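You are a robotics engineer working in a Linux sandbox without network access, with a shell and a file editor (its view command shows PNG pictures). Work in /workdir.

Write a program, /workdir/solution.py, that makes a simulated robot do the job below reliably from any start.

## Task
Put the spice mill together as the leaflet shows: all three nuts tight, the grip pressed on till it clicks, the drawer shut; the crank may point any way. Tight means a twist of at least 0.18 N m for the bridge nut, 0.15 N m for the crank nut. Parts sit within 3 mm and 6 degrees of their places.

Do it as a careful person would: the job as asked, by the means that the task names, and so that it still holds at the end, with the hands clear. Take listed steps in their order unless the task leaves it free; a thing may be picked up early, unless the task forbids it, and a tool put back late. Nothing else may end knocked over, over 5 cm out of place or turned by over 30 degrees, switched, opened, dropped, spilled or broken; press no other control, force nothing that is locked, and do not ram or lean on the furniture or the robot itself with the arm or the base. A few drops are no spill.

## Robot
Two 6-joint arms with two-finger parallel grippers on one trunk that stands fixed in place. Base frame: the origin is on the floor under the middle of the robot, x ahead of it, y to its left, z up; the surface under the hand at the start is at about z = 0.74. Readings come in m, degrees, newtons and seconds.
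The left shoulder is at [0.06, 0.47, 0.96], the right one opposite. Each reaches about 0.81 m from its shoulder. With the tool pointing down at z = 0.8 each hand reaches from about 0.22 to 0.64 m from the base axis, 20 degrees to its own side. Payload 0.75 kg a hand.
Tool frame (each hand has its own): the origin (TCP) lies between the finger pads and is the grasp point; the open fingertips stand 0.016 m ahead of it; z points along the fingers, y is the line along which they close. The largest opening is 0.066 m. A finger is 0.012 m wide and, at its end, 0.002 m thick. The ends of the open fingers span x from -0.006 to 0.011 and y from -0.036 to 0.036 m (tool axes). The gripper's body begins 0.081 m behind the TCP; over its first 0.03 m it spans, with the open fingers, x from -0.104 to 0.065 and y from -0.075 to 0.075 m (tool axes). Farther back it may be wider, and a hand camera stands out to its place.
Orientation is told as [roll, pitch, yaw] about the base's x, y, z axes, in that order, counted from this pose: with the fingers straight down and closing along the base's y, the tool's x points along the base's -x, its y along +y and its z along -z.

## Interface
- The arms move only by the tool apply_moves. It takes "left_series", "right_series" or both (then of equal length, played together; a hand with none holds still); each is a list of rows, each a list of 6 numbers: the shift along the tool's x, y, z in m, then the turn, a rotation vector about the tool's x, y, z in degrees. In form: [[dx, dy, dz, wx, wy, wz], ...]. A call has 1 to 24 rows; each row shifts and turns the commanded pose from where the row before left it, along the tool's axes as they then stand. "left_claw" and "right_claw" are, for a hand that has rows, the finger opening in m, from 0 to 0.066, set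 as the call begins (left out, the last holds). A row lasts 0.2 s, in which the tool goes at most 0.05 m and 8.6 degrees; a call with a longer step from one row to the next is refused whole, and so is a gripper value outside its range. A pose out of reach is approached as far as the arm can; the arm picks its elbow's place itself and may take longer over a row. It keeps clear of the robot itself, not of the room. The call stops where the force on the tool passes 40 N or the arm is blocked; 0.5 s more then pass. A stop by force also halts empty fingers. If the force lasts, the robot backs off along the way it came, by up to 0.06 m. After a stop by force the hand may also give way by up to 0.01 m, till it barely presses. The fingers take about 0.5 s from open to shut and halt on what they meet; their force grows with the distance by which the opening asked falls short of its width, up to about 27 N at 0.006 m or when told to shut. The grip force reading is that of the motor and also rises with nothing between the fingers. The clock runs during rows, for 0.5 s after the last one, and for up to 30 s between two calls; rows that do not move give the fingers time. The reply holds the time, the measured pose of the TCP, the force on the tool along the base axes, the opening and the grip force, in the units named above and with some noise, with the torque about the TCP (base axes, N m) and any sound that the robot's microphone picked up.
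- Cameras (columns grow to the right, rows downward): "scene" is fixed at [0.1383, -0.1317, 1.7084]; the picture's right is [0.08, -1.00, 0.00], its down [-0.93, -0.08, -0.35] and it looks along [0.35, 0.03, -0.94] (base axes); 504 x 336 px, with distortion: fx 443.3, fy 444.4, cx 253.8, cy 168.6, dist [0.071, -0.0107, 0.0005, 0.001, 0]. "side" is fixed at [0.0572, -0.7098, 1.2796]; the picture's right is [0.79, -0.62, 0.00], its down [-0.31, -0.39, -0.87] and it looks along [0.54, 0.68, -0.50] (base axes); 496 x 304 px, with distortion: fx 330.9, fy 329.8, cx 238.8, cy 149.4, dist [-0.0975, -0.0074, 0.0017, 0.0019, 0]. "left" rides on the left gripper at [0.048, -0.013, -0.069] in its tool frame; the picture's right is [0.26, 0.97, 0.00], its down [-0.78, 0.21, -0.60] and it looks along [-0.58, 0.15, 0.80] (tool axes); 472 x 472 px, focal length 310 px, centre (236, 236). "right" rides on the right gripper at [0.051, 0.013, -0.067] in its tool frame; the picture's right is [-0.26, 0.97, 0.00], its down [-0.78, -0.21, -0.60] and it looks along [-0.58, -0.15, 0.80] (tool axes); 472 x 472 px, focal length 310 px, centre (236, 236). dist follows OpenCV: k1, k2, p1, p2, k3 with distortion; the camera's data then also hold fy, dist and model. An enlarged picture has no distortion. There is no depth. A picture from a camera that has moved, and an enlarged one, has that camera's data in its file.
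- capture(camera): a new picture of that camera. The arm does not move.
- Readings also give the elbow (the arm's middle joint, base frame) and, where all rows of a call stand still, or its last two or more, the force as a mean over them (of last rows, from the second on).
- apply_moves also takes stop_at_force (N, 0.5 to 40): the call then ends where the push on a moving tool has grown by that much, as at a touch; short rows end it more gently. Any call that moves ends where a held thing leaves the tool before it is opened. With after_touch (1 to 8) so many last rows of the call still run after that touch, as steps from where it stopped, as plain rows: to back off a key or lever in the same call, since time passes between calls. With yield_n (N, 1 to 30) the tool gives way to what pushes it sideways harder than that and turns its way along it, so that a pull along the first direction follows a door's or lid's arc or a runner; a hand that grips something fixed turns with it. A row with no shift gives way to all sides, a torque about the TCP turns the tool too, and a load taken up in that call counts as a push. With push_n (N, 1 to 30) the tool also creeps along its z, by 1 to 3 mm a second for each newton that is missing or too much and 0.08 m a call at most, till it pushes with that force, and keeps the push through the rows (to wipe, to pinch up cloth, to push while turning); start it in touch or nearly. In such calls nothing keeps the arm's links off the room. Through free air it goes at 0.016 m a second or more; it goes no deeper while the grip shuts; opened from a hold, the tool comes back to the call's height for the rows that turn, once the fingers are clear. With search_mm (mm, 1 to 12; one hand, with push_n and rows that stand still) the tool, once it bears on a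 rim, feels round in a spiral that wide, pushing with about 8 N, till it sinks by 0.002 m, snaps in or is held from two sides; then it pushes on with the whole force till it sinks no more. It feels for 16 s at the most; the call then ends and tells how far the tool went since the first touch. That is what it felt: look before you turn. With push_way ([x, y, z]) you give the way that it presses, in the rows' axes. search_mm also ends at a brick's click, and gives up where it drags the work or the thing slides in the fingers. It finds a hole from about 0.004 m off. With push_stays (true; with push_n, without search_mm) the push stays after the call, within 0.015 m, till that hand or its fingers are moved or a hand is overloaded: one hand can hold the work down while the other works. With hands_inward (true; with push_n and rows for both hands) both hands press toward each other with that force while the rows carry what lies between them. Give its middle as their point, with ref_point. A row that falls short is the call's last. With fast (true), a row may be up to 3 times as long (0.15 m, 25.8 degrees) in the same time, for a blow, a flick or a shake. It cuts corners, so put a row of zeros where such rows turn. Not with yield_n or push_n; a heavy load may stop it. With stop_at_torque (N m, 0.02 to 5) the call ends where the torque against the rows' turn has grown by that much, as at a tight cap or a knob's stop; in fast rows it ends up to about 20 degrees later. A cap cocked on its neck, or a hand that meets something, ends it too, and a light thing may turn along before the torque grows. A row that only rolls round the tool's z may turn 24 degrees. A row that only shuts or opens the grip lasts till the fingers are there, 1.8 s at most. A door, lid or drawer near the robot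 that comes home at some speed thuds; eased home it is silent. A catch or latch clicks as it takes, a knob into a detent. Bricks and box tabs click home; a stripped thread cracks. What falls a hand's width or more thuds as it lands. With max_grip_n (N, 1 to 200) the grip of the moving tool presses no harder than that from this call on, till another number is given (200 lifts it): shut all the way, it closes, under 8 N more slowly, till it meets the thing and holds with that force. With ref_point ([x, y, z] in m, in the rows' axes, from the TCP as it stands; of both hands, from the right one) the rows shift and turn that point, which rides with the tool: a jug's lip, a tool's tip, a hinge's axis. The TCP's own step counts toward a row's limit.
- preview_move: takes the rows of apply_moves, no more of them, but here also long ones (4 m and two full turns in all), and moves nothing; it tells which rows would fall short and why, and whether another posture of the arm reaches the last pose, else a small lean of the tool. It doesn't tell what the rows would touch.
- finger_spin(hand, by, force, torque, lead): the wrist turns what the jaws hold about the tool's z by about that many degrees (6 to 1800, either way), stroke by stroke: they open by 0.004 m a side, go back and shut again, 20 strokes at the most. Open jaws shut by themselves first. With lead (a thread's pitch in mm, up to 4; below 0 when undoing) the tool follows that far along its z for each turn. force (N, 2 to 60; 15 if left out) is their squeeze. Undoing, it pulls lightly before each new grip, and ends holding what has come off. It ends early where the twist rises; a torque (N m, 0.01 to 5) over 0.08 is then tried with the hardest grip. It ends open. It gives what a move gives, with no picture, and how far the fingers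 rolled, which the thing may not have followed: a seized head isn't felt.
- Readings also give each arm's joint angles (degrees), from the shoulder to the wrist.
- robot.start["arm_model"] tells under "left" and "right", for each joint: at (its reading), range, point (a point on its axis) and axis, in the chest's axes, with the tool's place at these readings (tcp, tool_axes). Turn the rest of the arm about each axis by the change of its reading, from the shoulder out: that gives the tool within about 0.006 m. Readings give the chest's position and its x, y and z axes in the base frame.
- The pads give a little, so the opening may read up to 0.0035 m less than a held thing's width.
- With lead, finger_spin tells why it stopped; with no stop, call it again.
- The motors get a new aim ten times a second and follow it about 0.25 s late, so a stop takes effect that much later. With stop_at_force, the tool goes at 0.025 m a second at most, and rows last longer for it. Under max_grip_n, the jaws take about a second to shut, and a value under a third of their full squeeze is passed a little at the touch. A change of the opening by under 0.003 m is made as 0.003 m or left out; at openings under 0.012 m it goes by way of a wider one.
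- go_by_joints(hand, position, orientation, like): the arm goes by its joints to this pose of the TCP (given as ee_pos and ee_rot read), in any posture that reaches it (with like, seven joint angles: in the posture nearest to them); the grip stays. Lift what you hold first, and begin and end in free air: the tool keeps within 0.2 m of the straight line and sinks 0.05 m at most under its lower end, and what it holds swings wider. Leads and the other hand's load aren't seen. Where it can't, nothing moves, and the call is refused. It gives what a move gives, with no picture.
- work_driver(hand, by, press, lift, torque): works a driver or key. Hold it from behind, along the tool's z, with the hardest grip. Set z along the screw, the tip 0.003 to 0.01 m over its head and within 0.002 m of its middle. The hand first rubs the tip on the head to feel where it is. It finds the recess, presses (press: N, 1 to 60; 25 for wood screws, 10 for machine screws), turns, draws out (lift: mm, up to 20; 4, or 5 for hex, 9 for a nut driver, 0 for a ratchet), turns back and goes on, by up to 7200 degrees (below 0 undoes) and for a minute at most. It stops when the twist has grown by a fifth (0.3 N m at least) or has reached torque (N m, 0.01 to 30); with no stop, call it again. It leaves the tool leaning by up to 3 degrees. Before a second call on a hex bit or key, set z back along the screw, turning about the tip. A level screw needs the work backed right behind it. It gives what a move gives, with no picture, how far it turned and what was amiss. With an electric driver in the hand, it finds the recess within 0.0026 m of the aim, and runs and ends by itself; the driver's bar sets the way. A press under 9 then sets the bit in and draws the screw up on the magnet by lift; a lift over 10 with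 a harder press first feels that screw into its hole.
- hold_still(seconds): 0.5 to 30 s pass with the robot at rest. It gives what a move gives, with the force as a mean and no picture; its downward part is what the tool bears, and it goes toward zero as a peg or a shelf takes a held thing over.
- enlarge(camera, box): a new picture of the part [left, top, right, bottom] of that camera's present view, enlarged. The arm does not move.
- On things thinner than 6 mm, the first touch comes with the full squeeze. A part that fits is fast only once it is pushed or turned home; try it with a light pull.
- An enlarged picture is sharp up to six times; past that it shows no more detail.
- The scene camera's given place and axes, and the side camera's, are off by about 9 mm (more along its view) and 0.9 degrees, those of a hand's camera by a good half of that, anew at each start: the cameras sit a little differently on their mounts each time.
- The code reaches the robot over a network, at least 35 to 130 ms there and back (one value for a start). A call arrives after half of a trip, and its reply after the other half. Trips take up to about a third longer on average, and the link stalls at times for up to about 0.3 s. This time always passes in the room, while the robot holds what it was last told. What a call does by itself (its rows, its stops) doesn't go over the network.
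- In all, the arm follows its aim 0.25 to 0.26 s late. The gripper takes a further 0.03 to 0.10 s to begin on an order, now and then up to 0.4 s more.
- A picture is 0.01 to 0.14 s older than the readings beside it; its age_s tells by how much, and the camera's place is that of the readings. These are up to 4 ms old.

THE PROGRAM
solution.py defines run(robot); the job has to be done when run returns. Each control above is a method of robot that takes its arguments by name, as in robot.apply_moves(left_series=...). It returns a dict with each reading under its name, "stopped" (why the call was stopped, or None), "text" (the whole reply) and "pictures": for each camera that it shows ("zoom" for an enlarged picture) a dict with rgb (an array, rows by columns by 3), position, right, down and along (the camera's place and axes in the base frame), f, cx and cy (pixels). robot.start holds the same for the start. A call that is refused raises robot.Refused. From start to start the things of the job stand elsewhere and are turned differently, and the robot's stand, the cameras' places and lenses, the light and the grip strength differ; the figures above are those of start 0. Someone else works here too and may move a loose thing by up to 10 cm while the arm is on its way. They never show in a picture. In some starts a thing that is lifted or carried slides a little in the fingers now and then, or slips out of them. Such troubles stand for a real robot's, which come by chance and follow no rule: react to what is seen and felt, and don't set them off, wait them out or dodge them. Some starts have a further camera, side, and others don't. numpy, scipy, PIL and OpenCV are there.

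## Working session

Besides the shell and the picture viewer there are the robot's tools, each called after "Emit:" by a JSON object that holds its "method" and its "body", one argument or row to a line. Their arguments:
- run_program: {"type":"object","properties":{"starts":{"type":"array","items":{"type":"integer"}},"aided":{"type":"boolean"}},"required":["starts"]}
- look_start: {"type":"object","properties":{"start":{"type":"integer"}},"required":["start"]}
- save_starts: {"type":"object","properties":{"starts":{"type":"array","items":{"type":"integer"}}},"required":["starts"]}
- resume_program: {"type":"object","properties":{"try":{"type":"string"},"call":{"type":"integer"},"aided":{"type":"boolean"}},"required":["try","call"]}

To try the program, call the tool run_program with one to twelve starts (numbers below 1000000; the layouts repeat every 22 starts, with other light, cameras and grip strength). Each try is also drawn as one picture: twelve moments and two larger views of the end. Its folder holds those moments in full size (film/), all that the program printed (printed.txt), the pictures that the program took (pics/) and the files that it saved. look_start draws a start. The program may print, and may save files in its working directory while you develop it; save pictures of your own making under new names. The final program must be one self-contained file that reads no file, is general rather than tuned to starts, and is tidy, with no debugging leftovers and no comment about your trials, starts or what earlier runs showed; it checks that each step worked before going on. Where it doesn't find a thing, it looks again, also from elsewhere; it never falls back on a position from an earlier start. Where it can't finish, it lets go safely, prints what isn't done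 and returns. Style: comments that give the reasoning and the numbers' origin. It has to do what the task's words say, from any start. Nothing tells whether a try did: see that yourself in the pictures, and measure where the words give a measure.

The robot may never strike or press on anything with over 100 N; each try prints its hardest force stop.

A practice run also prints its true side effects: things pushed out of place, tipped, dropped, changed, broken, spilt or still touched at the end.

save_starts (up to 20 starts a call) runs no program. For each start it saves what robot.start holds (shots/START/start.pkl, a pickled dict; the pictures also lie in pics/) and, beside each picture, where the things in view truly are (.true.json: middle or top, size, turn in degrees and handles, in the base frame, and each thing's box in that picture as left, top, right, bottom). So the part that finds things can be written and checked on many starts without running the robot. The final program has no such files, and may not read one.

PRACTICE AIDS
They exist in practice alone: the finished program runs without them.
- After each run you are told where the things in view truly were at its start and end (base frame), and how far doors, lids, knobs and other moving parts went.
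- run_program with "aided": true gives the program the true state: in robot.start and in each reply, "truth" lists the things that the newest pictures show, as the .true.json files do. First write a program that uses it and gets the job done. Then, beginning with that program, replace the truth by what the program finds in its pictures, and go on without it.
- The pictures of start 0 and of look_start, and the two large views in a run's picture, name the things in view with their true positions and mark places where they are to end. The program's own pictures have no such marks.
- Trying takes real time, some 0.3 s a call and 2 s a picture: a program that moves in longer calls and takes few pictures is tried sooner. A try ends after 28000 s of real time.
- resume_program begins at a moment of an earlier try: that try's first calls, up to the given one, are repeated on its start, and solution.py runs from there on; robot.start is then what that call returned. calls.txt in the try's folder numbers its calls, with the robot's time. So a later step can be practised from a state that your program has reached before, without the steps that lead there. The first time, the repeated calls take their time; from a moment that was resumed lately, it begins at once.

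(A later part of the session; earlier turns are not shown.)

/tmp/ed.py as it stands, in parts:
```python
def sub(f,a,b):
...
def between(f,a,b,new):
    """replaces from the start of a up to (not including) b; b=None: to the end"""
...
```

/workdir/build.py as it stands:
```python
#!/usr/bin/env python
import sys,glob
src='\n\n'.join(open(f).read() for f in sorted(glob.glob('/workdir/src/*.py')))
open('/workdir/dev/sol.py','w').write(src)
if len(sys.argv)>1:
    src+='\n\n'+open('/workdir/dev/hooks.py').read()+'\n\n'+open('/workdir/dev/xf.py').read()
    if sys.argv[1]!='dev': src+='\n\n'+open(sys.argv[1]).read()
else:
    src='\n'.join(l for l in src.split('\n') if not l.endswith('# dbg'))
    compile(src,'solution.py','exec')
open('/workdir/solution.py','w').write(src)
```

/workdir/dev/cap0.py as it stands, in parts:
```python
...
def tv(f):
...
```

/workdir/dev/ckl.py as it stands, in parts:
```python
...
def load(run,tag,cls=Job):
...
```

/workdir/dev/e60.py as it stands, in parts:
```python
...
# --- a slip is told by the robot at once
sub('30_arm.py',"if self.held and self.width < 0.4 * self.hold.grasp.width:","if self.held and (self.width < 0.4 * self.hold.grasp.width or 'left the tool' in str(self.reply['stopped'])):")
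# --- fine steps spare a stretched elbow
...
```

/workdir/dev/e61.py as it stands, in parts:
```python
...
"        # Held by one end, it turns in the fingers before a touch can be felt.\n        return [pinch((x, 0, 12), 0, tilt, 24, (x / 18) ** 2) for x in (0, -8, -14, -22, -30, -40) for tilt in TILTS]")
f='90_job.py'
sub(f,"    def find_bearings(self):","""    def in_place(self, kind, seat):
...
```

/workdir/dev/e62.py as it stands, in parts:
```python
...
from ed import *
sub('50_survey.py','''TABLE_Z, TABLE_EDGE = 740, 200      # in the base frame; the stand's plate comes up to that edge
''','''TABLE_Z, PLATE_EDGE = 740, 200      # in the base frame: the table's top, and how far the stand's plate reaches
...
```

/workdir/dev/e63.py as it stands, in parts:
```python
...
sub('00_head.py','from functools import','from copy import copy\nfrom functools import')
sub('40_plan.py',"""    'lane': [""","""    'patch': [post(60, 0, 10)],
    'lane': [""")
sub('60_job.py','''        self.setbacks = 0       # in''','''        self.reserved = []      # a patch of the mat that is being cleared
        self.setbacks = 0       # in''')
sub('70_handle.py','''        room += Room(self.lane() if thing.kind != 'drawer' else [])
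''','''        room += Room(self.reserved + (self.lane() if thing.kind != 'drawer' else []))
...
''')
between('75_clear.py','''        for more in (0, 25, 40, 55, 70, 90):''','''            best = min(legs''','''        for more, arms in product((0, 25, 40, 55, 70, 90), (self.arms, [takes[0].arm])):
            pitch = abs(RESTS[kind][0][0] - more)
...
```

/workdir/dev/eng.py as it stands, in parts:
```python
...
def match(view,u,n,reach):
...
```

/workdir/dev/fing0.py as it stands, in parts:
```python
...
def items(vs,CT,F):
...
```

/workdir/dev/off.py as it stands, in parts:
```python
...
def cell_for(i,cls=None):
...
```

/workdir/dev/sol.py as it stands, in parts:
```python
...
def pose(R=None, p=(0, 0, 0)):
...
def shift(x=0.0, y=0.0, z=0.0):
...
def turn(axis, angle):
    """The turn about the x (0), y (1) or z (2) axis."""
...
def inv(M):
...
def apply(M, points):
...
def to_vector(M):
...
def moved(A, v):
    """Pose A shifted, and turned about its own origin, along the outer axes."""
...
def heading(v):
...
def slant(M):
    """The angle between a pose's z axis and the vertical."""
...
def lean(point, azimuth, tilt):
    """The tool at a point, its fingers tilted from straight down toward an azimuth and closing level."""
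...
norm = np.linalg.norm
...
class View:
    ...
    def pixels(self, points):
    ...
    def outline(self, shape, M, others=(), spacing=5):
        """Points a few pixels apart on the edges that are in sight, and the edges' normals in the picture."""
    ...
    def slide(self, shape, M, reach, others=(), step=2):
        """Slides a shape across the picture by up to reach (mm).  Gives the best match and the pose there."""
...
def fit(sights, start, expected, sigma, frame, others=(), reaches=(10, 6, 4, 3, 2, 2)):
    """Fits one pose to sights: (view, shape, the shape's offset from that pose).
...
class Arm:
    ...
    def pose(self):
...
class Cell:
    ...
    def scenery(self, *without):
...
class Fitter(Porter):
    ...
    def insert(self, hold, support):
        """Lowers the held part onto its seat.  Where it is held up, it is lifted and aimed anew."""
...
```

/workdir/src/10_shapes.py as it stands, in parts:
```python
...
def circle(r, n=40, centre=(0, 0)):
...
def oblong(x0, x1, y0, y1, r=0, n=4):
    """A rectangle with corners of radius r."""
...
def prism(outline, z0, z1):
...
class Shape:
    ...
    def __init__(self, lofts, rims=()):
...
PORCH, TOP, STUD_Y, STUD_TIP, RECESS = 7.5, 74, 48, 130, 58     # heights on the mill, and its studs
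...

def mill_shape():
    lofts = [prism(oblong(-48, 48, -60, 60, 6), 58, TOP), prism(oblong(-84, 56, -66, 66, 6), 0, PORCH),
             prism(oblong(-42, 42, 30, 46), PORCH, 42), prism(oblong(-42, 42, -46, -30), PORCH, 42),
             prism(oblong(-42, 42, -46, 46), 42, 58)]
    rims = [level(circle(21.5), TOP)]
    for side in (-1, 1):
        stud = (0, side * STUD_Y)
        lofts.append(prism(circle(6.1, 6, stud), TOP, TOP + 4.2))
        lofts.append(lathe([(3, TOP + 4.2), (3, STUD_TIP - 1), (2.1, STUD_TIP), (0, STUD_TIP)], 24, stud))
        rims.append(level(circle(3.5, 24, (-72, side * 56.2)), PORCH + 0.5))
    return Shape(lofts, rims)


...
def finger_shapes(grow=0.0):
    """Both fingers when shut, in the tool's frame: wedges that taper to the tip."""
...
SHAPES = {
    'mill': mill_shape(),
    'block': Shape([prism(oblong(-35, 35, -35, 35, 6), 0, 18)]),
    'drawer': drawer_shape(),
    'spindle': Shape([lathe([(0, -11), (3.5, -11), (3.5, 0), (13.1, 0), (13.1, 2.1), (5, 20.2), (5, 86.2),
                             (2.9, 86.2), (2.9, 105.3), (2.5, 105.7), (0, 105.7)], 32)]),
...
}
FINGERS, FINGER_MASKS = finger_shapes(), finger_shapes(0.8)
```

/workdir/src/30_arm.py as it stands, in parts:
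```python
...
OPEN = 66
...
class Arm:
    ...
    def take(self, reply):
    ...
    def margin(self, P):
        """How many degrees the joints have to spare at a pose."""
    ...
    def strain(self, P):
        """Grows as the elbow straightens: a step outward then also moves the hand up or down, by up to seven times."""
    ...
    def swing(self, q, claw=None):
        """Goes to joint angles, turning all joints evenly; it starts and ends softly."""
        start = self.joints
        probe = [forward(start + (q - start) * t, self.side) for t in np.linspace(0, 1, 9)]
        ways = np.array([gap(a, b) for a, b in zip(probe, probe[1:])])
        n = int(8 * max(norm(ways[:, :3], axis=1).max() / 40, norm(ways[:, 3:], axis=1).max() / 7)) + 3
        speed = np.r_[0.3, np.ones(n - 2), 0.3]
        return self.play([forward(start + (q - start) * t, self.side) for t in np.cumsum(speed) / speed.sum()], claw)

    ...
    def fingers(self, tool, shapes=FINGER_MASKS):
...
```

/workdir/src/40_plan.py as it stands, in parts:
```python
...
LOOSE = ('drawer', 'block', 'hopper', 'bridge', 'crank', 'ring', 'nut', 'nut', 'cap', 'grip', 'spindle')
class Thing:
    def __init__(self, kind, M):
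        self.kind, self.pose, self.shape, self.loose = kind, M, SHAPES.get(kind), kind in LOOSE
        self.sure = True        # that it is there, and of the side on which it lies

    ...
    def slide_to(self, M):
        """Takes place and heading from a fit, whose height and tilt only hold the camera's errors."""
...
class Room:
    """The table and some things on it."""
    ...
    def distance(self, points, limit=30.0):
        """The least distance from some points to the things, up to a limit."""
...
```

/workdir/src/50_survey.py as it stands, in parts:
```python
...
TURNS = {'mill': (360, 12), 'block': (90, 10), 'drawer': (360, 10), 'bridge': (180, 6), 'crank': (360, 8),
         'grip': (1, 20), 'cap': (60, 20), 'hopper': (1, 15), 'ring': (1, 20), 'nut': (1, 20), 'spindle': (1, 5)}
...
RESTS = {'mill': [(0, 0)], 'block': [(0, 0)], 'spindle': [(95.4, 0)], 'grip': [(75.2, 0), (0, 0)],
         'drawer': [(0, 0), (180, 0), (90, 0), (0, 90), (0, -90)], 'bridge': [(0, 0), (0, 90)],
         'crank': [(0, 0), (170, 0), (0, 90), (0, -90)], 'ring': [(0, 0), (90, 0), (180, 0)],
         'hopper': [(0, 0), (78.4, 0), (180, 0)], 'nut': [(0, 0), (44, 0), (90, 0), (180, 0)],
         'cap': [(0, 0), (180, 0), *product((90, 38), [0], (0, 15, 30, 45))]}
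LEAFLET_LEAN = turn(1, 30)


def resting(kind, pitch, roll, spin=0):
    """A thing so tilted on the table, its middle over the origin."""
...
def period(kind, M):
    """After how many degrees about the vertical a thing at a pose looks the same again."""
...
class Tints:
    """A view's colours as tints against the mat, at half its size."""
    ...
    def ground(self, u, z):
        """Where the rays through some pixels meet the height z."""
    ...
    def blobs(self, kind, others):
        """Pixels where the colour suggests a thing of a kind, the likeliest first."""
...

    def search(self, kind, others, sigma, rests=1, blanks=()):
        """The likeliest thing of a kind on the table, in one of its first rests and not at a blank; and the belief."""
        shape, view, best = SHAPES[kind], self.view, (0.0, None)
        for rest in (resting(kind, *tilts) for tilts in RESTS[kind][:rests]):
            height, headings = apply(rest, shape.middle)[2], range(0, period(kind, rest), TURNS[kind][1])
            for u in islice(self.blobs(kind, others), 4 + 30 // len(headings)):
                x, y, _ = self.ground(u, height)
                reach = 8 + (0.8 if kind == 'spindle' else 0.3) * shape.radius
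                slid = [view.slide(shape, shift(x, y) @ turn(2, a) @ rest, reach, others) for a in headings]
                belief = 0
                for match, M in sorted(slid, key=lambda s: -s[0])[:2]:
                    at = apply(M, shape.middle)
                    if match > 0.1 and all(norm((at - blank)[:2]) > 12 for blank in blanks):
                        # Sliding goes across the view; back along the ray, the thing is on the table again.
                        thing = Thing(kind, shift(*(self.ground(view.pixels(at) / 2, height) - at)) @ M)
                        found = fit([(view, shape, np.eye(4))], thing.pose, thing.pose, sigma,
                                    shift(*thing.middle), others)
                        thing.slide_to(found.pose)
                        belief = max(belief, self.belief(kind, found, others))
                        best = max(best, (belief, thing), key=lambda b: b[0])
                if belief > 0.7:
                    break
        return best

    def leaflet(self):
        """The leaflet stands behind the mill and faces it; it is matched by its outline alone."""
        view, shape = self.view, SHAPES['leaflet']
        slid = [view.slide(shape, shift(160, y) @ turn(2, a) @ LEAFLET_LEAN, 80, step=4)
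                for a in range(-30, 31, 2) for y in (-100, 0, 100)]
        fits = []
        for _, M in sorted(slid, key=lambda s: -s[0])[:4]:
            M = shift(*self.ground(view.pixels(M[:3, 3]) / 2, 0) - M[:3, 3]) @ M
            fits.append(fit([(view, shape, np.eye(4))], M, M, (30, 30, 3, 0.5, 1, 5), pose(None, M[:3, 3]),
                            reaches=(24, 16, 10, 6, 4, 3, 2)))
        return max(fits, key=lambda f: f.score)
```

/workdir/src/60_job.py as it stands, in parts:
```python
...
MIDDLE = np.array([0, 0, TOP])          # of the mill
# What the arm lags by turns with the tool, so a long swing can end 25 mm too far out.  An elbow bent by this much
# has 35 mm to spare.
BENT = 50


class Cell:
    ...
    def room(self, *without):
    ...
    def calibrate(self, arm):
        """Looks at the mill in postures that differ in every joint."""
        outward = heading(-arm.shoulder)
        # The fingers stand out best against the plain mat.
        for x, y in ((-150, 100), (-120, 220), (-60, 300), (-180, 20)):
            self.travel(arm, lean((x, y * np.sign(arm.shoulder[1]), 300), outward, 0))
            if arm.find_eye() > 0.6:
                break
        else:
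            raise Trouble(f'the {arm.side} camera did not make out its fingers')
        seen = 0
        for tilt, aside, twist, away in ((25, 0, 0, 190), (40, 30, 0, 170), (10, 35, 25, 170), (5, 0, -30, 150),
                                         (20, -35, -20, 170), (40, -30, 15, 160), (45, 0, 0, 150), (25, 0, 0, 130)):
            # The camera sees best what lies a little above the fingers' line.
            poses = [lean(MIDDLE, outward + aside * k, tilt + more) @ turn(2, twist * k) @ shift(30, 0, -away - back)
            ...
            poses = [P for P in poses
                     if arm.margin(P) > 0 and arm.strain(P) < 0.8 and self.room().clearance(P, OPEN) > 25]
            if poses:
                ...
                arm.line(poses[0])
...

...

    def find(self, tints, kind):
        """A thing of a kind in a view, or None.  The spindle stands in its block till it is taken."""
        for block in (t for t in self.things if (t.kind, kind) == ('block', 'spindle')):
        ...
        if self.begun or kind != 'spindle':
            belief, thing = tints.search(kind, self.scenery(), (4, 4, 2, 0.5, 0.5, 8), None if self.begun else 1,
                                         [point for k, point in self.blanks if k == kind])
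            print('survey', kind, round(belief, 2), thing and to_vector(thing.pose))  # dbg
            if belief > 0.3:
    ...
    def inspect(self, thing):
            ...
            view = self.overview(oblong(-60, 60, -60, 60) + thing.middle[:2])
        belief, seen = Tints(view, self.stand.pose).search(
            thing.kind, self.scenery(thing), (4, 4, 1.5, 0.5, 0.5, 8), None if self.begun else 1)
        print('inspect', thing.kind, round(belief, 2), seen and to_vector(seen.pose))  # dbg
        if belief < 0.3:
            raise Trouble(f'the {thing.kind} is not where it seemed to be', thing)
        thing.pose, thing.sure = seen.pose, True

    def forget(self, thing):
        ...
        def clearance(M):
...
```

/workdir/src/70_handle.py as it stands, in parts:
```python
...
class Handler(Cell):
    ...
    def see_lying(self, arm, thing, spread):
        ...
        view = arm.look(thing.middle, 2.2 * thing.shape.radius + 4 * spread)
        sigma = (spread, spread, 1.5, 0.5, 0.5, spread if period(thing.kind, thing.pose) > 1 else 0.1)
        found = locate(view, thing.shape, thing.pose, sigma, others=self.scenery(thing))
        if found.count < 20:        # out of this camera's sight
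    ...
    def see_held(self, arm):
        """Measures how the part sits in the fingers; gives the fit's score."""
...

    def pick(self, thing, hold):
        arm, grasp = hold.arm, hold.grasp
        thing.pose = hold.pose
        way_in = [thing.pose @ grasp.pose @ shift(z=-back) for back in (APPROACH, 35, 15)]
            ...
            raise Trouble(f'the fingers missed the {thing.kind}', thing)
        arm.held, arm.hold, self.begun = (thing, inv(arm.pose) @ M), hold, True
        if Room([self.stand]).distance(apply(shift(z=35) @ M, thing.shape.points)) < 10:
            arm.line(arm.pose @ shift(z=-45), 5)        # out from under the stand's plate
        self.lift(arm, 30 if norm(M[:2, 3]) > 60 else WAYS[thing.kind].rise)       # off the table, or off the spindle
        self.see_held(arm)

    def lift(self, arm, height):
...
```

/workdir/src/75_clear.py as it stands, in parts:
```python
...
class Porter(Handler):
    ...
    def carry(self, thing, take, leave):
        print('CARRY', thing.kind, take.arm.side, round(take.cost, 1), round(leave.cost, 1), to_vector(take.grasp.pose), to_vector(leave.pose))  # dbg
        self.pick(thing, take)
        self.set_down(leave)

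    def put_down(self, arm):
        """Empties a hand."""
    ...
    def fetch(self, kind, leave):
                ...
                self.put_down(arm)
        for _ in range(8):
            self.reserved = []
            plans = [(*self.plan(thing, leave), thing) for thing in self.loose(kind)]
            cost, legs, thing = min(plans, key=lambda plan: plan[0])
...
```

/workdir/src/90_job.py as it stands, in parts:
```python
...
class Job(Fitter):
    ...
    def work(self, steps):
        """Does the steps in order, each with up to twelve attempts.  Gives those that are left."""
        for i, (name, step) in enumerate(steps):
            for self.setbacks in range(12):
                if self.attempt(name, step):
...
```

View /tmp/m.png

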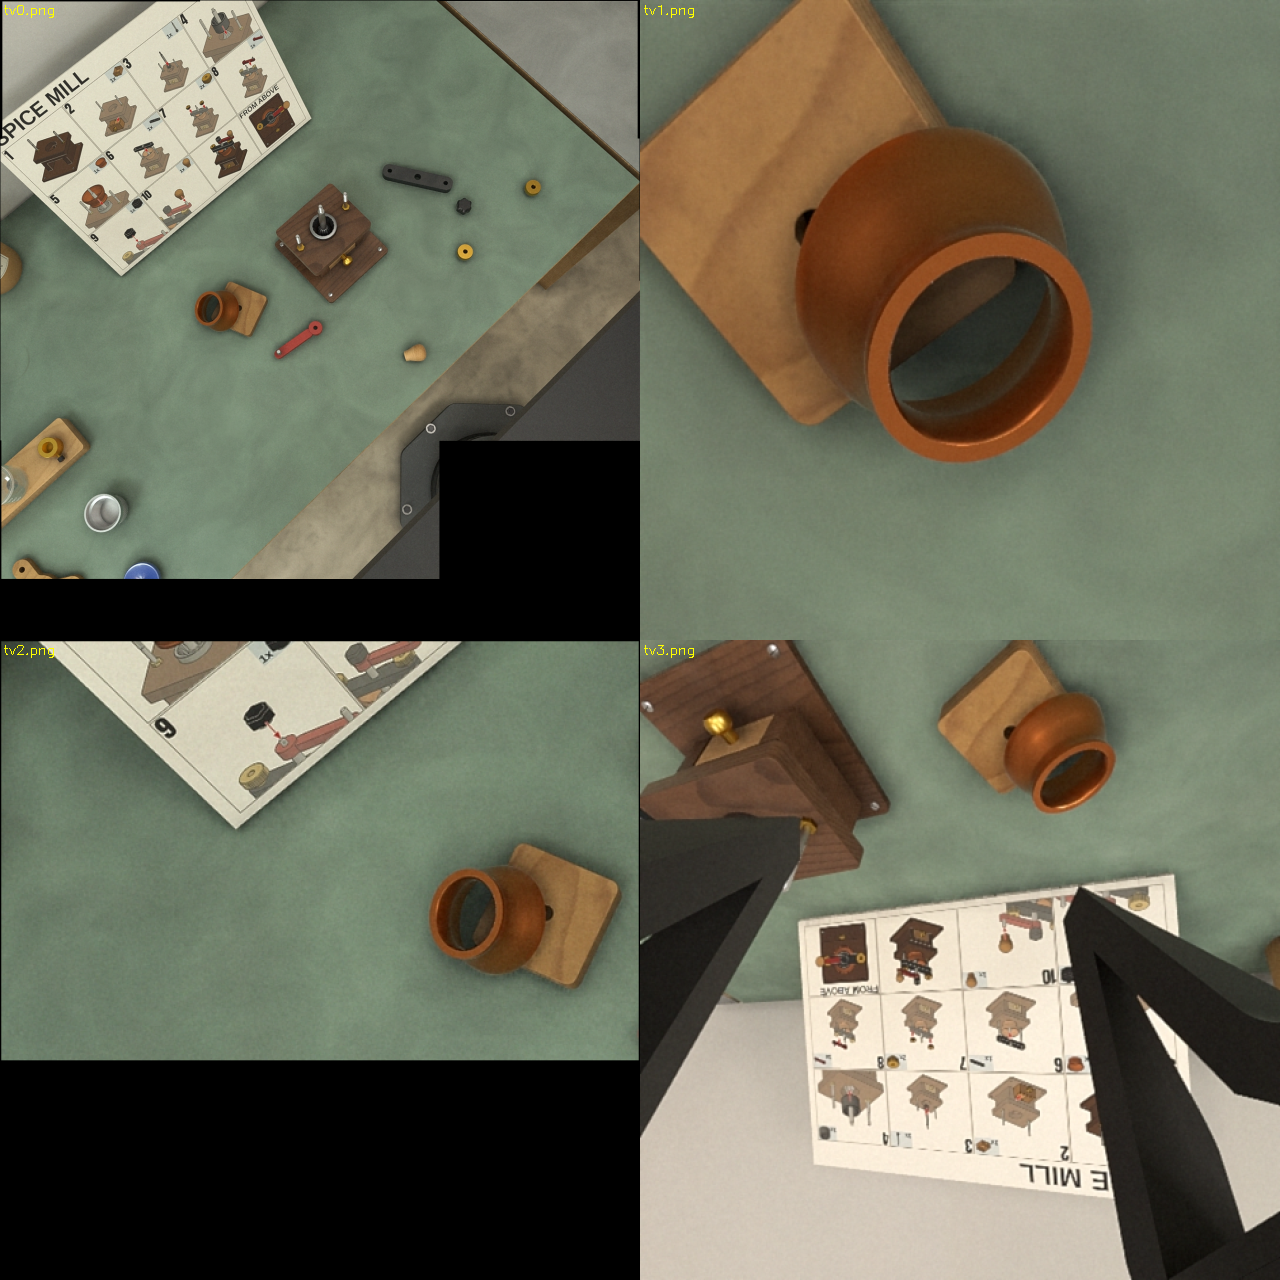

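```bash
cd /workdir && python - <<'E'
import sys
sys.path.insert(0,'/workdir/dev'); from ed import *
sub('10_shapes.py','''def mill_shape():
    lofts = [prism(oblong(-48, 48, -60, 60, 6), 58, TOP), prism(oblong(-84, 56, -66, 66, 6), 0, PORCH),
             prism(oblong(-42, 42, 30, 46), PORCH, 42), prism(oblong(-42, 42, -46, -30), PORCH, 42),
             prism(oblong(-42, 42, -46, 46), 42, 58)]
''','''def mill_shape(porch=True):
    lofts = [prism(oblong(-48, 48, -60, 60, 6), 58, TOP), prism(oblong(-42, 42, -46, 46), 42, 58),
             prism(oblong(-42, 42, 30, 46), PORCH, 42), prism(oblong(-42, 42, -46, -30), PORCH, 42)]
    if porch:
        lofts.append(prism(oblong(-84, 56, -66, 66, 6), 0, PORCH))
''')
sub('10_shapes.py','''FINGERS, FINGER_MASKS = finger_shapes(), finger_shapes(0.8)''','''TOWER = mill_shape(porch=False)
FINGERS, FINGER_MASKS = finger_shapes(), finger_shapes(0.8)''')
between('50_survey.py','''    def search(self, kind, others, sigma''','''    def leaflet(self):''','''    def grounded(self, shape, M, floor=0):
        """A pose moved along its line of sight till the thing bears on a floor."""
        at = apply(M, shape.middle)
        height = floor + at[2] - apply(M, shape.points)[:, 2].min()
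        return shift(*self.ground(self.view.pixels(at) / 2, height) - at) @ M

    def slid(self, kind, guesses, others, blanks, keep):
        """The best few of some poses, each slid across the view to where its edges match; none at a blank."""
        shape = SHAPES[kind]
        reach = 8 + (0.8 if kind == 'spindle' else 0.3) * shape.radius
        matches = sorted((self.view.slide(shape, M, reach, others) for M in guesses), key=lambda s: -s[0])
        return [M for match, M in matches[:keep]
                if match > 0.1 and all(norm((apply(M, shape.middle) - blank)[:2]) > 12 for blank in blanks)]

    def turned(self, kind, rest, u, floor=0):
        """The poses of a thing in a rest that is seen at a pixel, at all headings."""
        x, y, _ = self.ground(u, floor + apply(rest, SHAPES[kind].middle)[2])
        return [shift(x, y, floor) @ turn(2, a) @ rest for a in range(0, period(kind, rest), TURNS[kind][1])]

    def search(self, kind, others, sigma, rests=1, blanks=()):
        """The likeliest thing of a kind on the table, in one of its first rests; and the belief."""
        shape, best = SHAPES[kind], (0.0, None)
        for rest in (resting(kind, *tilts) for tilts in RESTS[kind][:rests]):
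            for u in islice(self.blobs(kind, others), 4 + 30 // len(self.turned(kind, rest, np.zeros(2)))):
                belief = 0
                for M in self.slid(kind, self.turned(kind, rest, u), others, blanks, 2):
                    thing = Thing(kind, self.grounded(shape, M))
                    found = fit([(self.view, shape, np.eye(4))], thing.pose, thing.pose, sigma,
                                shift(*thing.middle), others)
                    thing.slide_to(found.pose)
                    belief = max(belief, self.belief(kind, found, others))
                    best = max(best, (belief, thing), key=lambda b: b[0])
                if belief > 0.7:
                    break
        return best

    def search_askew(self, kind, others, ledges, blanks=()):
        """The same for a part that leans on something, or lies on one of some ledges (a thing and its height)."""
        shape, middle, best = SHAPES[kind], shift(*SHAPES[kind].middle), (0.0, None)
        tall = [(TOWER if s is SHAPES['mill'] else s, M) for s, M in others if s is not SHAPES['block']]
        for u in islice(self.blobs(kind, tall), 3):
            floors = [0] + [z for thing, z in ledges if Room([thing]).distance(self.ground(u, z)[None]) < 8]
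            flat = [M for tilts in RESTS[kind] for M in
                    self.slid(kind, self.turned(kind, resting(kind, *tilts), u, max(floors)), others, (), 2)]
            tilts = [apply(turn(2, a), (tilt, 0, 0)) for tilt in (0, 12, 24, 36) for a in range(0, 10 * tilt + 1, 30)]
            guesses = [self.grounded(shape, moved(M @ middle, np.r_[0, 0, 0, tilt]) @ inv(middle), floor)
                       for M in flat for tilt in tilts for floor in floors]
            for M in self.slid(kind, guesses, others, blanks, 8):
                found = fit([(self.view, shape, np.eye(4))], M, M, ASKEW, shift(*apply(M, shape.middle)), others)
                best = max(best, (self.belief(kind, found, tall), Thing(kind, found.pose, True)), key=lambda b: b[0])
        return best

''')
sub('50_survey.py','''LEAFLET_LEAN = turn(1, 30)
''','''LEAFLET_LEAN = turn(1, 30)
ASKEW = 5, 5, 4, 8, 8, 8        # the spread of a pose that is none of these rests
''')
sub('40_plan.py','''    def __init__(self, kind, M):
        self.kind, self.pose, self.shape, self.loose = kind, M, SHAPES.get(kind), kind in LOOSE
''','''    def __init__(self, kind, M, askew=False):
        self.kind, self.pose, self.shape, self.loose = kind, M, SHAPES.get(kind), kind in LOOSE
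        self.askew = askew      # it leans on something, or lies on it
''')
sub('50_survey.py',"""            tilts = [apply(turn(2, a), (tilt, 0, 0)) for tilt in (0, 12, 24, 36) for a in range(0, 10 * tilt + 1, 30)]
""","""            tilts = [(0, 0, 0)] + [apply(turn(2, a), (t, 0, 0)) for t in (12, 24, 36) for a in range(0, 360, 30)]
""")
E
cat dev/ed.py; ./build.py dev/xa.py; cat > dev/ask0.py <<'E'
from ckl import *
from cap0 import tv
import cv2
def draw(v,t,oth,name):
    im=v.rgb[:,:,::-1].copy(); P,n=v.outline(t.shape,t.pose,oth,3); u=v.pixels(P)
    c=v.pixels(t.middle); h=int(max(abs(u-c).max()*1.6,60)); 
    for p in u: cv2.circle(im,tuple(np.int32(p+.5)),1,(0,255,0),-1)
    x,y=np.int32(c); cv2.imwrite(name,im[max(y-h,0):y+h,max(x-h,0):x+h])
c=load('052_start96','4'); h=thing(c,'hopper'); oth=c.scenery(h); led=[(c.mill,PORCH),(thing(c,'block'),18)]
for i,n in enumerate(('0430','0433','0476','0453','0446','0455')):
    v,st=tv(f'/workdir/runs/052_start96/t{n}.pkl'); T=Tints(v,st); t0=time.time()
    b,t=T.search('hopper',oth,(4,4,2,.5,.5,8),None); t1=time.time()
    a,s=T.search_askew('hopper',oth,led)
    print(n,round(b,2),t and (t.middle,slant(t.pose).round()),round(t1-t0,1),'| askew',round(a,2),s and (s.middle,slant(s.pose).round(),s.pose[:3,2],apply(s.pose,s.shape.points)[:,2].min().round(1)),round(time.time()-t1,1))
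    if s: draw(v,s,oth,f'/tmp/a{i}.png')
E
python dev/ask0.py
```

```text
def sub(f,a,b):
    f='/workdir/src/'+f; s=open(f).read(); assert s.count(a)==1,(f,a,s.count(a)); open(f,'w').write(s.replace(a,b))
def between(f,a,b,new):
    """replaces from the start of a up to (not including) b; b=None: to the end"""
    f='/workdir/src/'+f; s=open(f).read(); assert s.count(a)==1,(f,a,s.count(a)); i=s.index(a); j=len(s) if b is None else s.index(b,i+1); open(f,'w').write(s[:i]+new+s[j:])
0430 0.32 (array([ 34.56, 209.72,  30.21]), np.float64(78.0)) 0.7 | askew 0.8 (array([ 32.21, 209.67,  29.06]), np.float64(155.0), array([-0.24, -0.35, -0.91]), np.float64(-0.7)) 2.5
0433 0.2 (array([ 44.43, 210.78,  17.  ]), np.float64(180.0)) 0.8 | askew 0.62 (array([ 33.1 , 208.62,  30.54]), np.float64(155.0), array([-0.22, -0.35, -0.91]), np.float64(0.9)) 3.1
0476 0.34 (array([ 25.54, 205.11,  17.  ]), np.float64(0.0)) 0.3 | askew 0.82 (array([ 33.73, 209.5 ,  24.47]), np.float64(155.0), array([-0.23, -0.36, -0.91]), np.float64(-5.3)) 2.1
0453 0.36 (array([ 59.11, 217.87,  30.21]), np.float64(78.0)) 0.9 | askew 0.72 (array([ 30.81, 209.14,  33.15]), np.float64(155.0), array([-0.24, -0.36, -0.9 ]), np.float64(3.3)) 2.3
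0446 0.35 (array([ 34.2 , 210.06,  30.21]), np.float64(78.0)) 0.8 | askew 0.84 (array([ 32.32, 209.49,  29.07]), np.float64(155.0), array([-0.23, -0.36, -0.9 ]), np.float64(-0.8)) 2.4
0455 0.15 (array([ 41.68, 218.45,  30.21]), np.float64(78.0)) 0.7 | askew 0.6 (array([ 33.34, 208.23,  30.67]), np.float64(155.0), array([-0.23, -0.36, -0.91]), np.float64(0.9)) 4.0
```

```bash
cd /workdir && python - <<'E'
import sys
sys.path.insert(0,'/workdir/dev'); from ed import *
sub('50_survey.py','''                best = max(best, (self.belief(kind, found, tall), Thing(kind, found.pose, True)), key=lambda b: b[0])
''','''                floor = min(floors, key=lambda z: abs(apply(found.pose, shape.points)[:, 2].min() - z))
                thing = Thing(kind, self.grounded(shape, found.pose, floor), askew=True)
                best = max(best, (self.belief(kind, found, tall), thing), key=lambda b: b[0])
''')
sub('60_job.py','''    def find(self, tints, kind):
''','''    def seek(self, tints, kind, blanks=(), *without):
        """The likeliest thing of a kind in a view, and the belief.  Once work has begun, it may lie any way."""
        others = self.scenery(*without)
        belief, thing = tints.search(kind, others, (4, 4, 2, 0.5, 0.5, 8), None if self.begun else 1, blanks)
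        if self.begun and belief < 0.55 and kind != 'block':
            ledges = [(t, {'mill': PORCH, 'block': 18}[t.kind]) for t in self.things if t.kind in ('mill', 'block')]
            rival, askew = tints.search_askew(kind, others, ledges, blanks)
            print('  askew', kind, round(belief, 2), round(rival, 2), askew and to_vector(askew.pose))  # dbg
            # With three more freedoms, a fit is always a little better.
            if rival > max(belief + 0.15, 0.4):
                return rival, askew
        return belief, thing

    def find(self, tints, kind):
''')
sub('60_job.py','''            belief, thing = tints.search(kind, self.scenery(), (4, 4, 2, 0.5, 0.5, 8), None if self.begun else 1,
                                         [point for k, point in self.blanks if k == kind])
''','''            belief, thing = self.seek(tints, kind, [point for k, point in self.blanks if k == kind])
''')
sub('60_job.py','''        belief, seen = Tints(view, self.stand.pose).search(
            thing.kind, self.scenery(thing), (4, 4, 1.5, 0.5, 0.5, 8), None if self.begun else 1)
''','''        belief, seen = self.seek(Tints(view, self.stand.pose), thing.kind, (), thing)
''')
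sub('60_job.py','''        thing.pose, thing.sure = seen.pose, True
''','''        thing.pose, thing.askew, thing.sure = seen.pose, seen.askew, True
''')
E
./build.py dev/xa.py; cat > dev/ask1.py <<'E'
"""flat against askew beliefs on saved survey/inspect views"""
from ckl import *
from cap0 import tv
import glob,re,os
from multiprocessing import Pool
def jobs(run):
    L=open(f'/workdir/runs/{run}/printed.txt').read().split('\n'); ts=sorted(int(f[-8:-4]) for f in glob.glob(f'/workdir/runs/{run}/t*.pkl'))
    ck=None; last=0; out=[]; used=set()
    for l in L:
        m=re.match(r'CHECKPOINT (\d+) call (\d+)',l)
        if m: ck=m[1]; last=int(m[2])
        m=re.match(r'\s+(?:see|!) (\d+)',l)
        if m: last=int(m[1])
        m=re.match(r'(survey|inspect) (\w+) ([\d.]+)',l)
        if m and ck:
            t=[t for t in ts if t>last]
            if t: last=t[0]; out.append((run,ck,t[0],m[1],m[2],float(m[3])))
    return out
def one(j):
    run,ck,n,what,kind,b0=j
    c=load(run,ck); v,st=tv(f'/workdir/runs/{run}/t{n:04d}.pkl'); T=Tints(v,st)
    mine=[t for t in c.things if t.kind==kind and t.loose]; oth=c.scenery(*mine); led=[(c.mill,PORCH)]+[(t,18) for t in c.things if t.kind=='block']
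    b,t=T.search(kind,oth,(4,4,2,.5,.5,8),None); t1=time.time(); a,s=T.search_askew(kind,oth,led)
    f=lambda t: f'{t.middle} {slant(t.pose):.0f}' if t else None
    print(run[-7:],n,what[:3],kind,b0,'flat',round(b,2),f(t),'| askew',round(a,2),f(s),round(time.time()-t1),'<<<' if b<.55 and a>max(b+.15,.4) else '',flush=True)
if __name__=='__main__':
    J=[j for r in sys.argv[1:] for j in jobs(r) if j[-1]<0.62 and j[4]!='block']
    print(len(J)); Pool(2).map(one,J[:60],1)
E
timeout 550 python dev/ask1.py $(ls runs | grep -E "^0(49|50|51|52)_" | grep -v start96) 2>&1 | cut -c1-170
```

```text
43
start30 1041 ins cap 0.39 flat 0.59 [ 92.53 185.99  12.69] 90 | askew 0.7 [ 92.09 186.39  12.94] 89 4 
start30 987 sur cap 0.55 flat 0.67 [-136.89 -350.69   12.69] 90 | askew 0.7 [-137.86 -350.19   13.7 ] 80 6 
start30 1070 ins cap 0.44 flat 0.55 [ 92.87 186.16  12.69] 90 | askew 0.65 [ 92.25 186.64  13.  ] 88 4 
start30 1103 ins cap 0.41 flat 0.57 [ 92.62 186.05  12.69] 90 | askew 0.68 [ 91.89 186.56  13.09] 87 5 
start30 1132 ins cap 0.38 flat 0.57 [ 92.48 186.3   12.69] 90 | askew 0.65 [ 91.84 186.77  13.13] 86 4 
start30 1161 ins cap 0.37 flat 0.52 [ 92.93 185.84  12.69] 90 | askew 0.65 [ 92.06 186.45  13.13] 86 4 
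start30 1190 ins cap 0.4 flat 0.55 [ 92.87 186.07  12.69] 90 | askew 0.69 [ 92.33 186.47  12.88] 89 4 
start30 1218 ins cap 0.39 flat 0.57 [ 92.29 186.28  12.69] 90 | askew 0.68 [ 91.97 186.57  12.94] 89 4 
start30 1245 ins cap 0.36 flat 0.57 [ 92.76 186.33  12.69] 90 | askew 0.7 [ 92.34 186.74  12.98] 88 4 
start30 1273 ins cap 0.4 flat 0.58 [ 92.29 186.21  12.69] 90 | askew 0.68 [ 91.97 186.58  12.91] 89 5 
start45 973 ins grip 0.08 flat 0.0 None | askew 0.0 None 0 
start45 987 ins grip 0.08 flat 0.0 None | askew 0.0 None 0 
start45 1000 ins grip 0.02 flat 0.0 None | askew 0.0 None 0 
start45 1039 ins grip 0.07 flat 0.0 None | askew 0.0 None 0 
start45 1052 ins grip 0.06 flat 0.0 None | askew 0.0 None 0 
start45 1065 ins grip 0.08 flat 0.0 None | askew 0.0 None 0 
start45 1078 ins grip 0.06 flat 0.0 None | askew 0.0 None 0 
start45 1102 sur grip 0.55 flat 0.0 None | askew 0.9 [  3.69 168.38  13.18] 87 1 <<<
start45 1104 ins grip 0.07 flat 0.0 None | askew 0.0 None 0 
start56 283 ins grip 0.55 flat 0.55 [113.54  68.83  11.96] 75 | askew 0.76 [111.2   66.38  13.66] 68 1 <<<
start30 1305 ins cap 0.37 flat 0.58 [ 93.1  185.88  12.69] 90 | askew 0.68 [ 92.65 186.23  13.09] 87 5 
start44 343 sur hopper 0.3 flat 0.87 [-145.33   -2.83   17.  ] 0 | askew 0.92 [-145.21   -3.02   18.03] 2 3 
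start44 330 ins hopper 0.29 flat 0.28 [-142.5    -2.17   17.  ] 0 | askew 0.82 [-145.51   -2.63   17.18] 0 6 <<<
start44 346 sur hopper 0.0 flat 0.0 None | askew 0.13 [ 9.37 70.75 29.39] 35 4 
start44 364 sur hopper 0.33 flat 0.88 [-145.25   -2.91   17.  ] 0 | askew 0.93 [-145.18   -2.95   18.04] 2 3 
start44 351 ins hopper 0.29 flat 0.3 [-142.25   -1.99   17.  ] 0 | askew 0.82 [-145.31   -2.61   17.18] 0 5 <<<
start67 342 ins ring 0.52 flat 0.55 [-146.2  106.    13. ] 0 | askew 0.57 [-145.34  105.17   13.12] 0 2 
start48 136 ins drawer 0.27 flat 0.27 [  10.46 -143.84   16.  ] 180 | askew 0.88 [  19.72 -156.54   39.3 ] 85 3 <<<
start48 133 sur drawer 0.45 flat 0.45 [  22.63 -165.11   29.  ] 90 | askew 0.75 [  18.8  -159.06   39.2 ] 94 6 <<<
start48 153 sur drawer 0.35 flat 0.46 [  22.63 -165.11   29.  ] 90 | askew 0.75 [  18.8  -159.06   39.2 ] 94 6 <<<
start48 155 ins drawer 0.32 flat 0.32 [  28.44 -157.18   29.  ] 90 | askew 0.81 [  20.91 -156.37   39.14] 85 6 <<<
start48 175 sur drawer 0.36 flat 0.46 [  22.64 -165.12   29.  ] 90 | askew 0.75 [  18.8  -159.05   39.2 ] 94 6 <<<
start48 177 ins drawer 0.34 flat 0.35 [  27.51 -157.86   29.  ] 90 | askew 0.8 [  19.7  -157.     39.11] 85 5 <<<
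start48 197 sur drawer 0.35 flat 0.45 [  22.64 -165.12   29.  ] 90 | askew 0.75 [  18.8  -159.06   39.2 ] 94 6 <<<
start48 199 ins drawer 0.32 flat 0.32 [  27.44 -157.78   29.  ] 90 | askew 0.81 [  19.72 -156.95   39.06] 85 5 <<<
start48 221 ins drawer 0.34 flat 0.34 [  27.27 -157.7    29.  ] 90 | askew 0.81 [  19.63 -156.65   39.09] 85 5 <<<
start48 219 sur drawer 0.36 flat 0.45 [  22.63 -165.11   29.  ] 90 | askew 0.75 [  18.81 -159.06   39.19] 94 6 <<<
start48 623 ins hopper 0.56 flat 0.56 [ 18.04 105.09  17.  ] 180 | askew 0.55 [ 18.03 105.1   17.48] 179 7 
start48 340 ins drawer 0.56 flat 0.56 [-129.57    0.33   16.  ] 180 | askew 0.85 [-128.16    0.73   19.42] 8 10 
start89 360 ins spindle 0.42 flat 0.4 [-234.71 -137.13    8.78] 95 | askew 0.36 [-234.3  -136.44   10.82] 93 1 
tart101 378 ins ring 0.55 flat 0.56 [-213.32  124.48   13.  ] 0 | askew 0.61 [-212.92  123.74   13.28] 1 1 
start48 1260 ins cap 0.61 flat 0.59 [-224.15 -374.97   13.07] 90 | askew 0.71 [-224.1  -374.88   13.04] 90 4 
start94 207 ins bridge 0.56 flat 0.56 [-203.2  -154.22    7.  ] 0 | askew 0.72 [-202.54 -154.27    8.19] 5 1 
```

```bash
cd /workdir && python - <<'E'
import glob,re,collections
import numpy as np
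H=collections.defaultdict(list); Ly=collections.defaultdict(list)
for f in sorted(glob.glob('runs/0[45][0-9]_*/printed.txt')):
    if int(f[5:8])<46: continue
    L=open(f).read().split('\n')
    for i,l in enumerate(L):
        if l.startswith('width'):
            s=[re.match(r'\s+see (\d+) (\w+) ([\d.]+) n(\d+)',x) for x in L[i+1:i+4]]; s=[m for m in s if m]
            if s and 'Trying' not in L[i+1]: H[s[0][2]].append((max(float(m[3]) for m in s[:2]),f[5:-12],s[0][1]))
            m=re.match(r'\s+see (\d+) (\w+) ([\d.]+) n(\d+)',L[i-2])
            if m: Ly[m[2]].append((float(m[3]),f[5:-12],m[1]))
for D in (H,Ly):
    for k,v in D.items(): print(k,len(v),np.median([a[0] for a in v]),sorted(v)[:3])
    print()
E
```

```text
bridge 29 0.91 [(0.77, '051_start68', '505'), (0.78, '047_start32', '459'), (0.79, '051_start89', '603')]
grip 23 0.97 [(0.27, '052_start93', '257'), (0.9, '049_start30', '122'), (0.91, '052_start96', '111')]
drawer 121 0.62 [(0.29, '051_start48', '241'), (0.46, '051_start47', '146'), (0.54, '050_start46', '2804')]
spindle 24 0.735 [(0.51, '052_start99', '270'), (0.57, '051_start89', '292'), (0.58, '049_start56', '219')]
ring 25 0.57 [(0.48, '051_start47', '306'), (0.51, '050_start67', '358'), (0.51, '051_start47', '112')]
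hopper 23 0.66 [(0.14, '052_start96', '639'), (0.52, '049_start56', '419'), (0.54, '052_start97', '357')]
nut 42 0.87 [(0.7, '052_start101', '814'), (0.77, '051_start47', '762'), (0.8, '051_start48', '791')]
crank 22 0.85 [(0.54, '052_start103', '1116'), (0.71, '051_start89', '957'), (0.72, '049_start54', '871')]
cap 27 0.77 [(0.22, '050_start67', '916'), (0.33, '049_start30', '944'), (0.49, '051_start48', '1230')]

bridge 29 0.82 [(0.69, '052_start99', '414'), (0.7, '051_start89', '593'), (0.71, '051_start47', '391')]
grip 23 0.98 [(0.91, '052_start94', '970'), (0.94, '052_start96', '98'), (0.94, '052_start99', '1003')]
drawer 121 0.64 [(0.18, '051_start48', '226'), (0.29, '051_start48', '345'), (0.54, '051_start47', '130')]
spindle 24 0.735 [(0.5, '051_start89', '282'), (0.6, '049_start56', '206'), (0.65, '051_start47', '247')]
ring 25 0.5 [(0.35, '051_start89', '495'), (0.38, '049_start45', '292'), (0.38, '050_start67', '347')]
hopper 23 0.75 [(0.15, '052_start96', '627'), (0.65, '049_start56', '404'), (0.67, '051_start48', '660')]
nut 42 0.84 [(0.73, '051_start47', '750'), (0.73, '052_start101', '804'), (0.76, '049_start56', '553')]
crank 21 0.87 [(0.7, '052_start95', '631'), (0.77, '050_start44', '789'), (0.78, '051_start47', '938')]
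cap 27 0.7 [(0.54, '049_start30', '997'), (0.63, '052_start94', '777'), (0.64, '051_start47', '990')]
```

```bash
cd /workdir && python - <<'E'
import sys
sys.path.insert(0,'/workdir/dev'); from ed import *
sub('60_job.py',"if self.begun and belief < 0.55 and kind != 'block':","if self.begun and belief < 0.7 and kind != 'block':")
sub('70_handle.py','''        sigma = (spread, spread, 1.5, 0.5, 0.5, spread if period(thing.kind, thing.pose) > 1 else 0.1)
''','''        spin = spread if period(thing.kind, thing.pose) > 1 else 0.1
        sigma = (spread, spread, *((3, 4, 4, 4) if thing.askew else (1.5, 0.5, 0.5, spin)))
''')
sub('70_handle.py','''    def pick(self, thing, hold):
''','''    def pick(self, thing, hold):
        """Takes a part up; gives the score of its fit in the fingers."""
''')
sub('70_handle.py','''        arm.held, arm.hold, self.begun = (thing, inv(arm.pose) @ M), hold, True
''','''        arm.held, arm.hold, thing.askew, self.begun = (thing, inv(arm.pose) @ M), hold, False, True
''')
sub('70_handle.py','''       # off the table, or off the spindle
        self.see_held(arm)
''','''       # off the table, or off the spindle
        return self.see_held(arm)
''')
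sub('75_clear.py','''        for _ in range(8):
            self.reserved = []
''','''        for n in range(8):
            self.reserved = []
''')
sub('75_clear.py','''                self.pick(thing, take)
                return hold
''','''                # A part that hardly matches its model in the fingers is probably held some other way up.
                if self.pick(thing, take) > 0.36 - 0.04 * n:
                    return hold
                self.put_down(take.arm)
''')
sub('90_job.py','each with up to twelve attempts','each with up to twenty attempts')
sub('90_job.py','for self.setbacks in range(12):','for self.setbacks in range(20):')
sub('30_arm.py','''        speed = np.r_[0.3, np.ones(n - 2), 0.3]
''','''        # What the arm lags by turns with the tool, so a long swing can end 30 mm too far out.  Where the elbow has
        # little to spare, the last part is therefore counted anew.
        if n > 12 and q[2] < 65:
            return self.swing(start + 0.7 * (q - start), claw) and self.swing(q, claw)
        speed = np.r_[0.3, np.ones(n - 2), 0.3]
''')
sub('60_job.py','''# What the arm lags by turns with the tool, so a long swing can end 25 mm too far out.  An elbow bent by this much
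# has 35 mm to spare.
BENT = 50
''','''BENT = 50           # an elbow at this angle has 35 mm of reach to spare, for what a swing strays by
''')
sub('60_job.py','arm.strain(P) < 0.8 and','arm.strain(P) < 0.55 and')
s=open('/workdir/dev/pl0.py').read(); print(s[:1500])
E
cat > dev/cal0.py <<'E'
from pl0 import *
for i in range(20):
    c=cell_for(i,Dry); out=[]
    for arm in c.arms:
        outward=heading(-arm.shoulder); row=''
        for tilt, aside, twist, away in ((25, 0, 0, 190), (40, 30, 0, 170), (10, 35, 25, 170), (5, 0, -30, 150),(20, -35, -20, 170), (40, -30, 15, 160), (45, 0, 0, 150), (25, 0, 0, 130)):
            poses = [lean(MIDDLE, outward + aside * k, tilt + more) @ turn(2, twist * k) @ shift(30, 0, -away - back)
                     for more, back, k in ((0, 0, 1), (8, 20, 1), (15, 40, 0.8), (20, 80, 0.6), (25, 120, 0.5))]
            for lim in (0.8,0.55):
                ok=[j for j,P in enumerate(poses) if arm.margin(P) > 0 and arm.strain(P) < lim and c.room().clearance(P, OPEN) > 25]
                row+=str(ok[0]) if ok else '-'
            row+=' '
        out.append(row)
    print(f'{i:2d}',-c.base[:2,3].round(),' | '.join(out))
E
./build.py dev/xa.py; python dev/cal0.py
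```

```text
from off import *
import io,contextlib,time
class Stop(Exception): pass
class Dry(Job):
    def travel(s,*a,**k): raise Stop()
    def park(s,arm): raise Stop()
    def insert(s,h,*a):
        if h.arm.held[0].kind!='spindle': raise Stop()
    def release(s,h,seat): t=h.arm.held[0]; t.pose=seat; t.loose=False; h.arm.held=None
    def clear(s,*a): raise Stop()
    def inspect(s,t,*a): t.sure=True
    def survey(s,*a): pass
    def attempt(s,*a): raise Stop()
    def in_place(s,k,seat): return s.fitted(k,seat)
    def find_crank(s,*a): pass
    def pick(s,thing,hold):
        thing.pose=hold.pose; hold.arm.held=thing,inv(hold.grasp.pose); hold.arm.hold=hold; hold.arm.width=hold.grasp.width
        s.line+=f' {thing.kind[:3]}:{hold.arm.side[0].upper()}{180-slant(hold.grasp.pose):.0f}:{hold.cost:.1f}'
    def set_down(s,hold):
        t=hold.arm.held[0]; t.pose=hold.pose; hold.arm.held=None; s.line+=f'>({t.middle[0]:.0f},{t.middle[1]:.0f})'
        if abs(slant(hold.pose)-RESTS[t.kind][0][0])>1:
            s.line+=f'~{slant(hold.pose):.0f}'; r=RESTS[t.kind][0] if t.kind in('bridge','crank') and slant(hold.pose)<59 else min(RESTS[t.kind],key=lambda r:abs(slant(resting(t.kind,*r))-slant(hold.pose))); t.pose=shift(*t.middle[:2])@turn(2,heading(hold.pose[:2,1])-90)@resting(t.kind,*r)
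    def shove(s,t,hold,way,exp):
        s.line+=f' PUSH {t.kind}{hold.arm.side[0].upper()}{180-slant(hold.pose):.0f}:{hold.cost:.1f}({t.middle[0]:.0f},{t.middle[1]:.0f})'; t.pose=exp; s.line+=f'>({t.mi
 0 [ 485. -120.] 00 00 33 33 22 00 00 00  | 00 00 00 00 00 00 -- 00 
 1 [483.  29.] 00 00 00 01 00 00 -- 00  | 00 00 11 12 00 00 -- 00 
 2 [585. -70.] 11 00 33 44 22 00 00 11  | 00 00 11 12 00 00 -- 00 
 3 [ 585. -122.] 11 11 44 4- 33 11 00 12  | 00 00 01 11 00 00 -- 00 
 4 [585. -19.] 00 00 22 33 11 00 -- 00  | 00 00 22 22 11 00 -- 00 
 5 [538.  29.] 00 00 11 11 00 00 -- 00  | 00 00 22 22 11 00 -- 00 
 6 [436.  28.] 00 00 00 00 00 00 -- 00  | 00 00 00 11 00 00 -- 00 
 7 [536.  27.] 00 00 11 11 00 00 -- 00  | 00 00 22 22 11 00 -- 00 
 8 [586. -19.] 00 00 23 33 11 00 -- 00  | 00 00 22 22 11 00 -- 00 
 9 [537.  80.] 00 00 00 11 00 00 -- 00  | 00 00 33 33 22 00 00 00 
10 [586. -20.] 00 00 23 33 12 00 -- 00  | 00 00 22 22 11 00 -- 00 
11 [537. -69.] 00 00 23 33 12 00 -- 00  | 00 00 00 11 00 00 -- 00 
12 [534.  29.] 00 00 11 11 00 00 -- 00  | 00 00 22 22 11 00 -- 00 
13 [ 537. -123.] 11 00 33 44 22 00 00 11  | 00 00 00 00 00 00 -- 00 
14 [485.  79.] 00 00 00 00 00 00 -- 00  | 00 00 22 22 11 00 -- 00 
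15 [587. -20.] 00 00 23 33 12 00 -- 00  | 00 00 22 22 11 00 -- 00 
16 [532.  31.] 00 00 11 11 00 00 -- 00  | 00 00 22 22 11 00 -- 00 
17 [488.  78.] 00 00 00 00 00 00 -- 00  | 00 00 22 22 11 00 -- 00 
18 [583. -16.] 00 00 22 33 11 00 -- 00  | 00 00 22 22 11 00 -- 00 
19 [438.  31.] 00 00 00 00 00 00 -- 00  | 00 00 01 11 00 00 -- 00 
```

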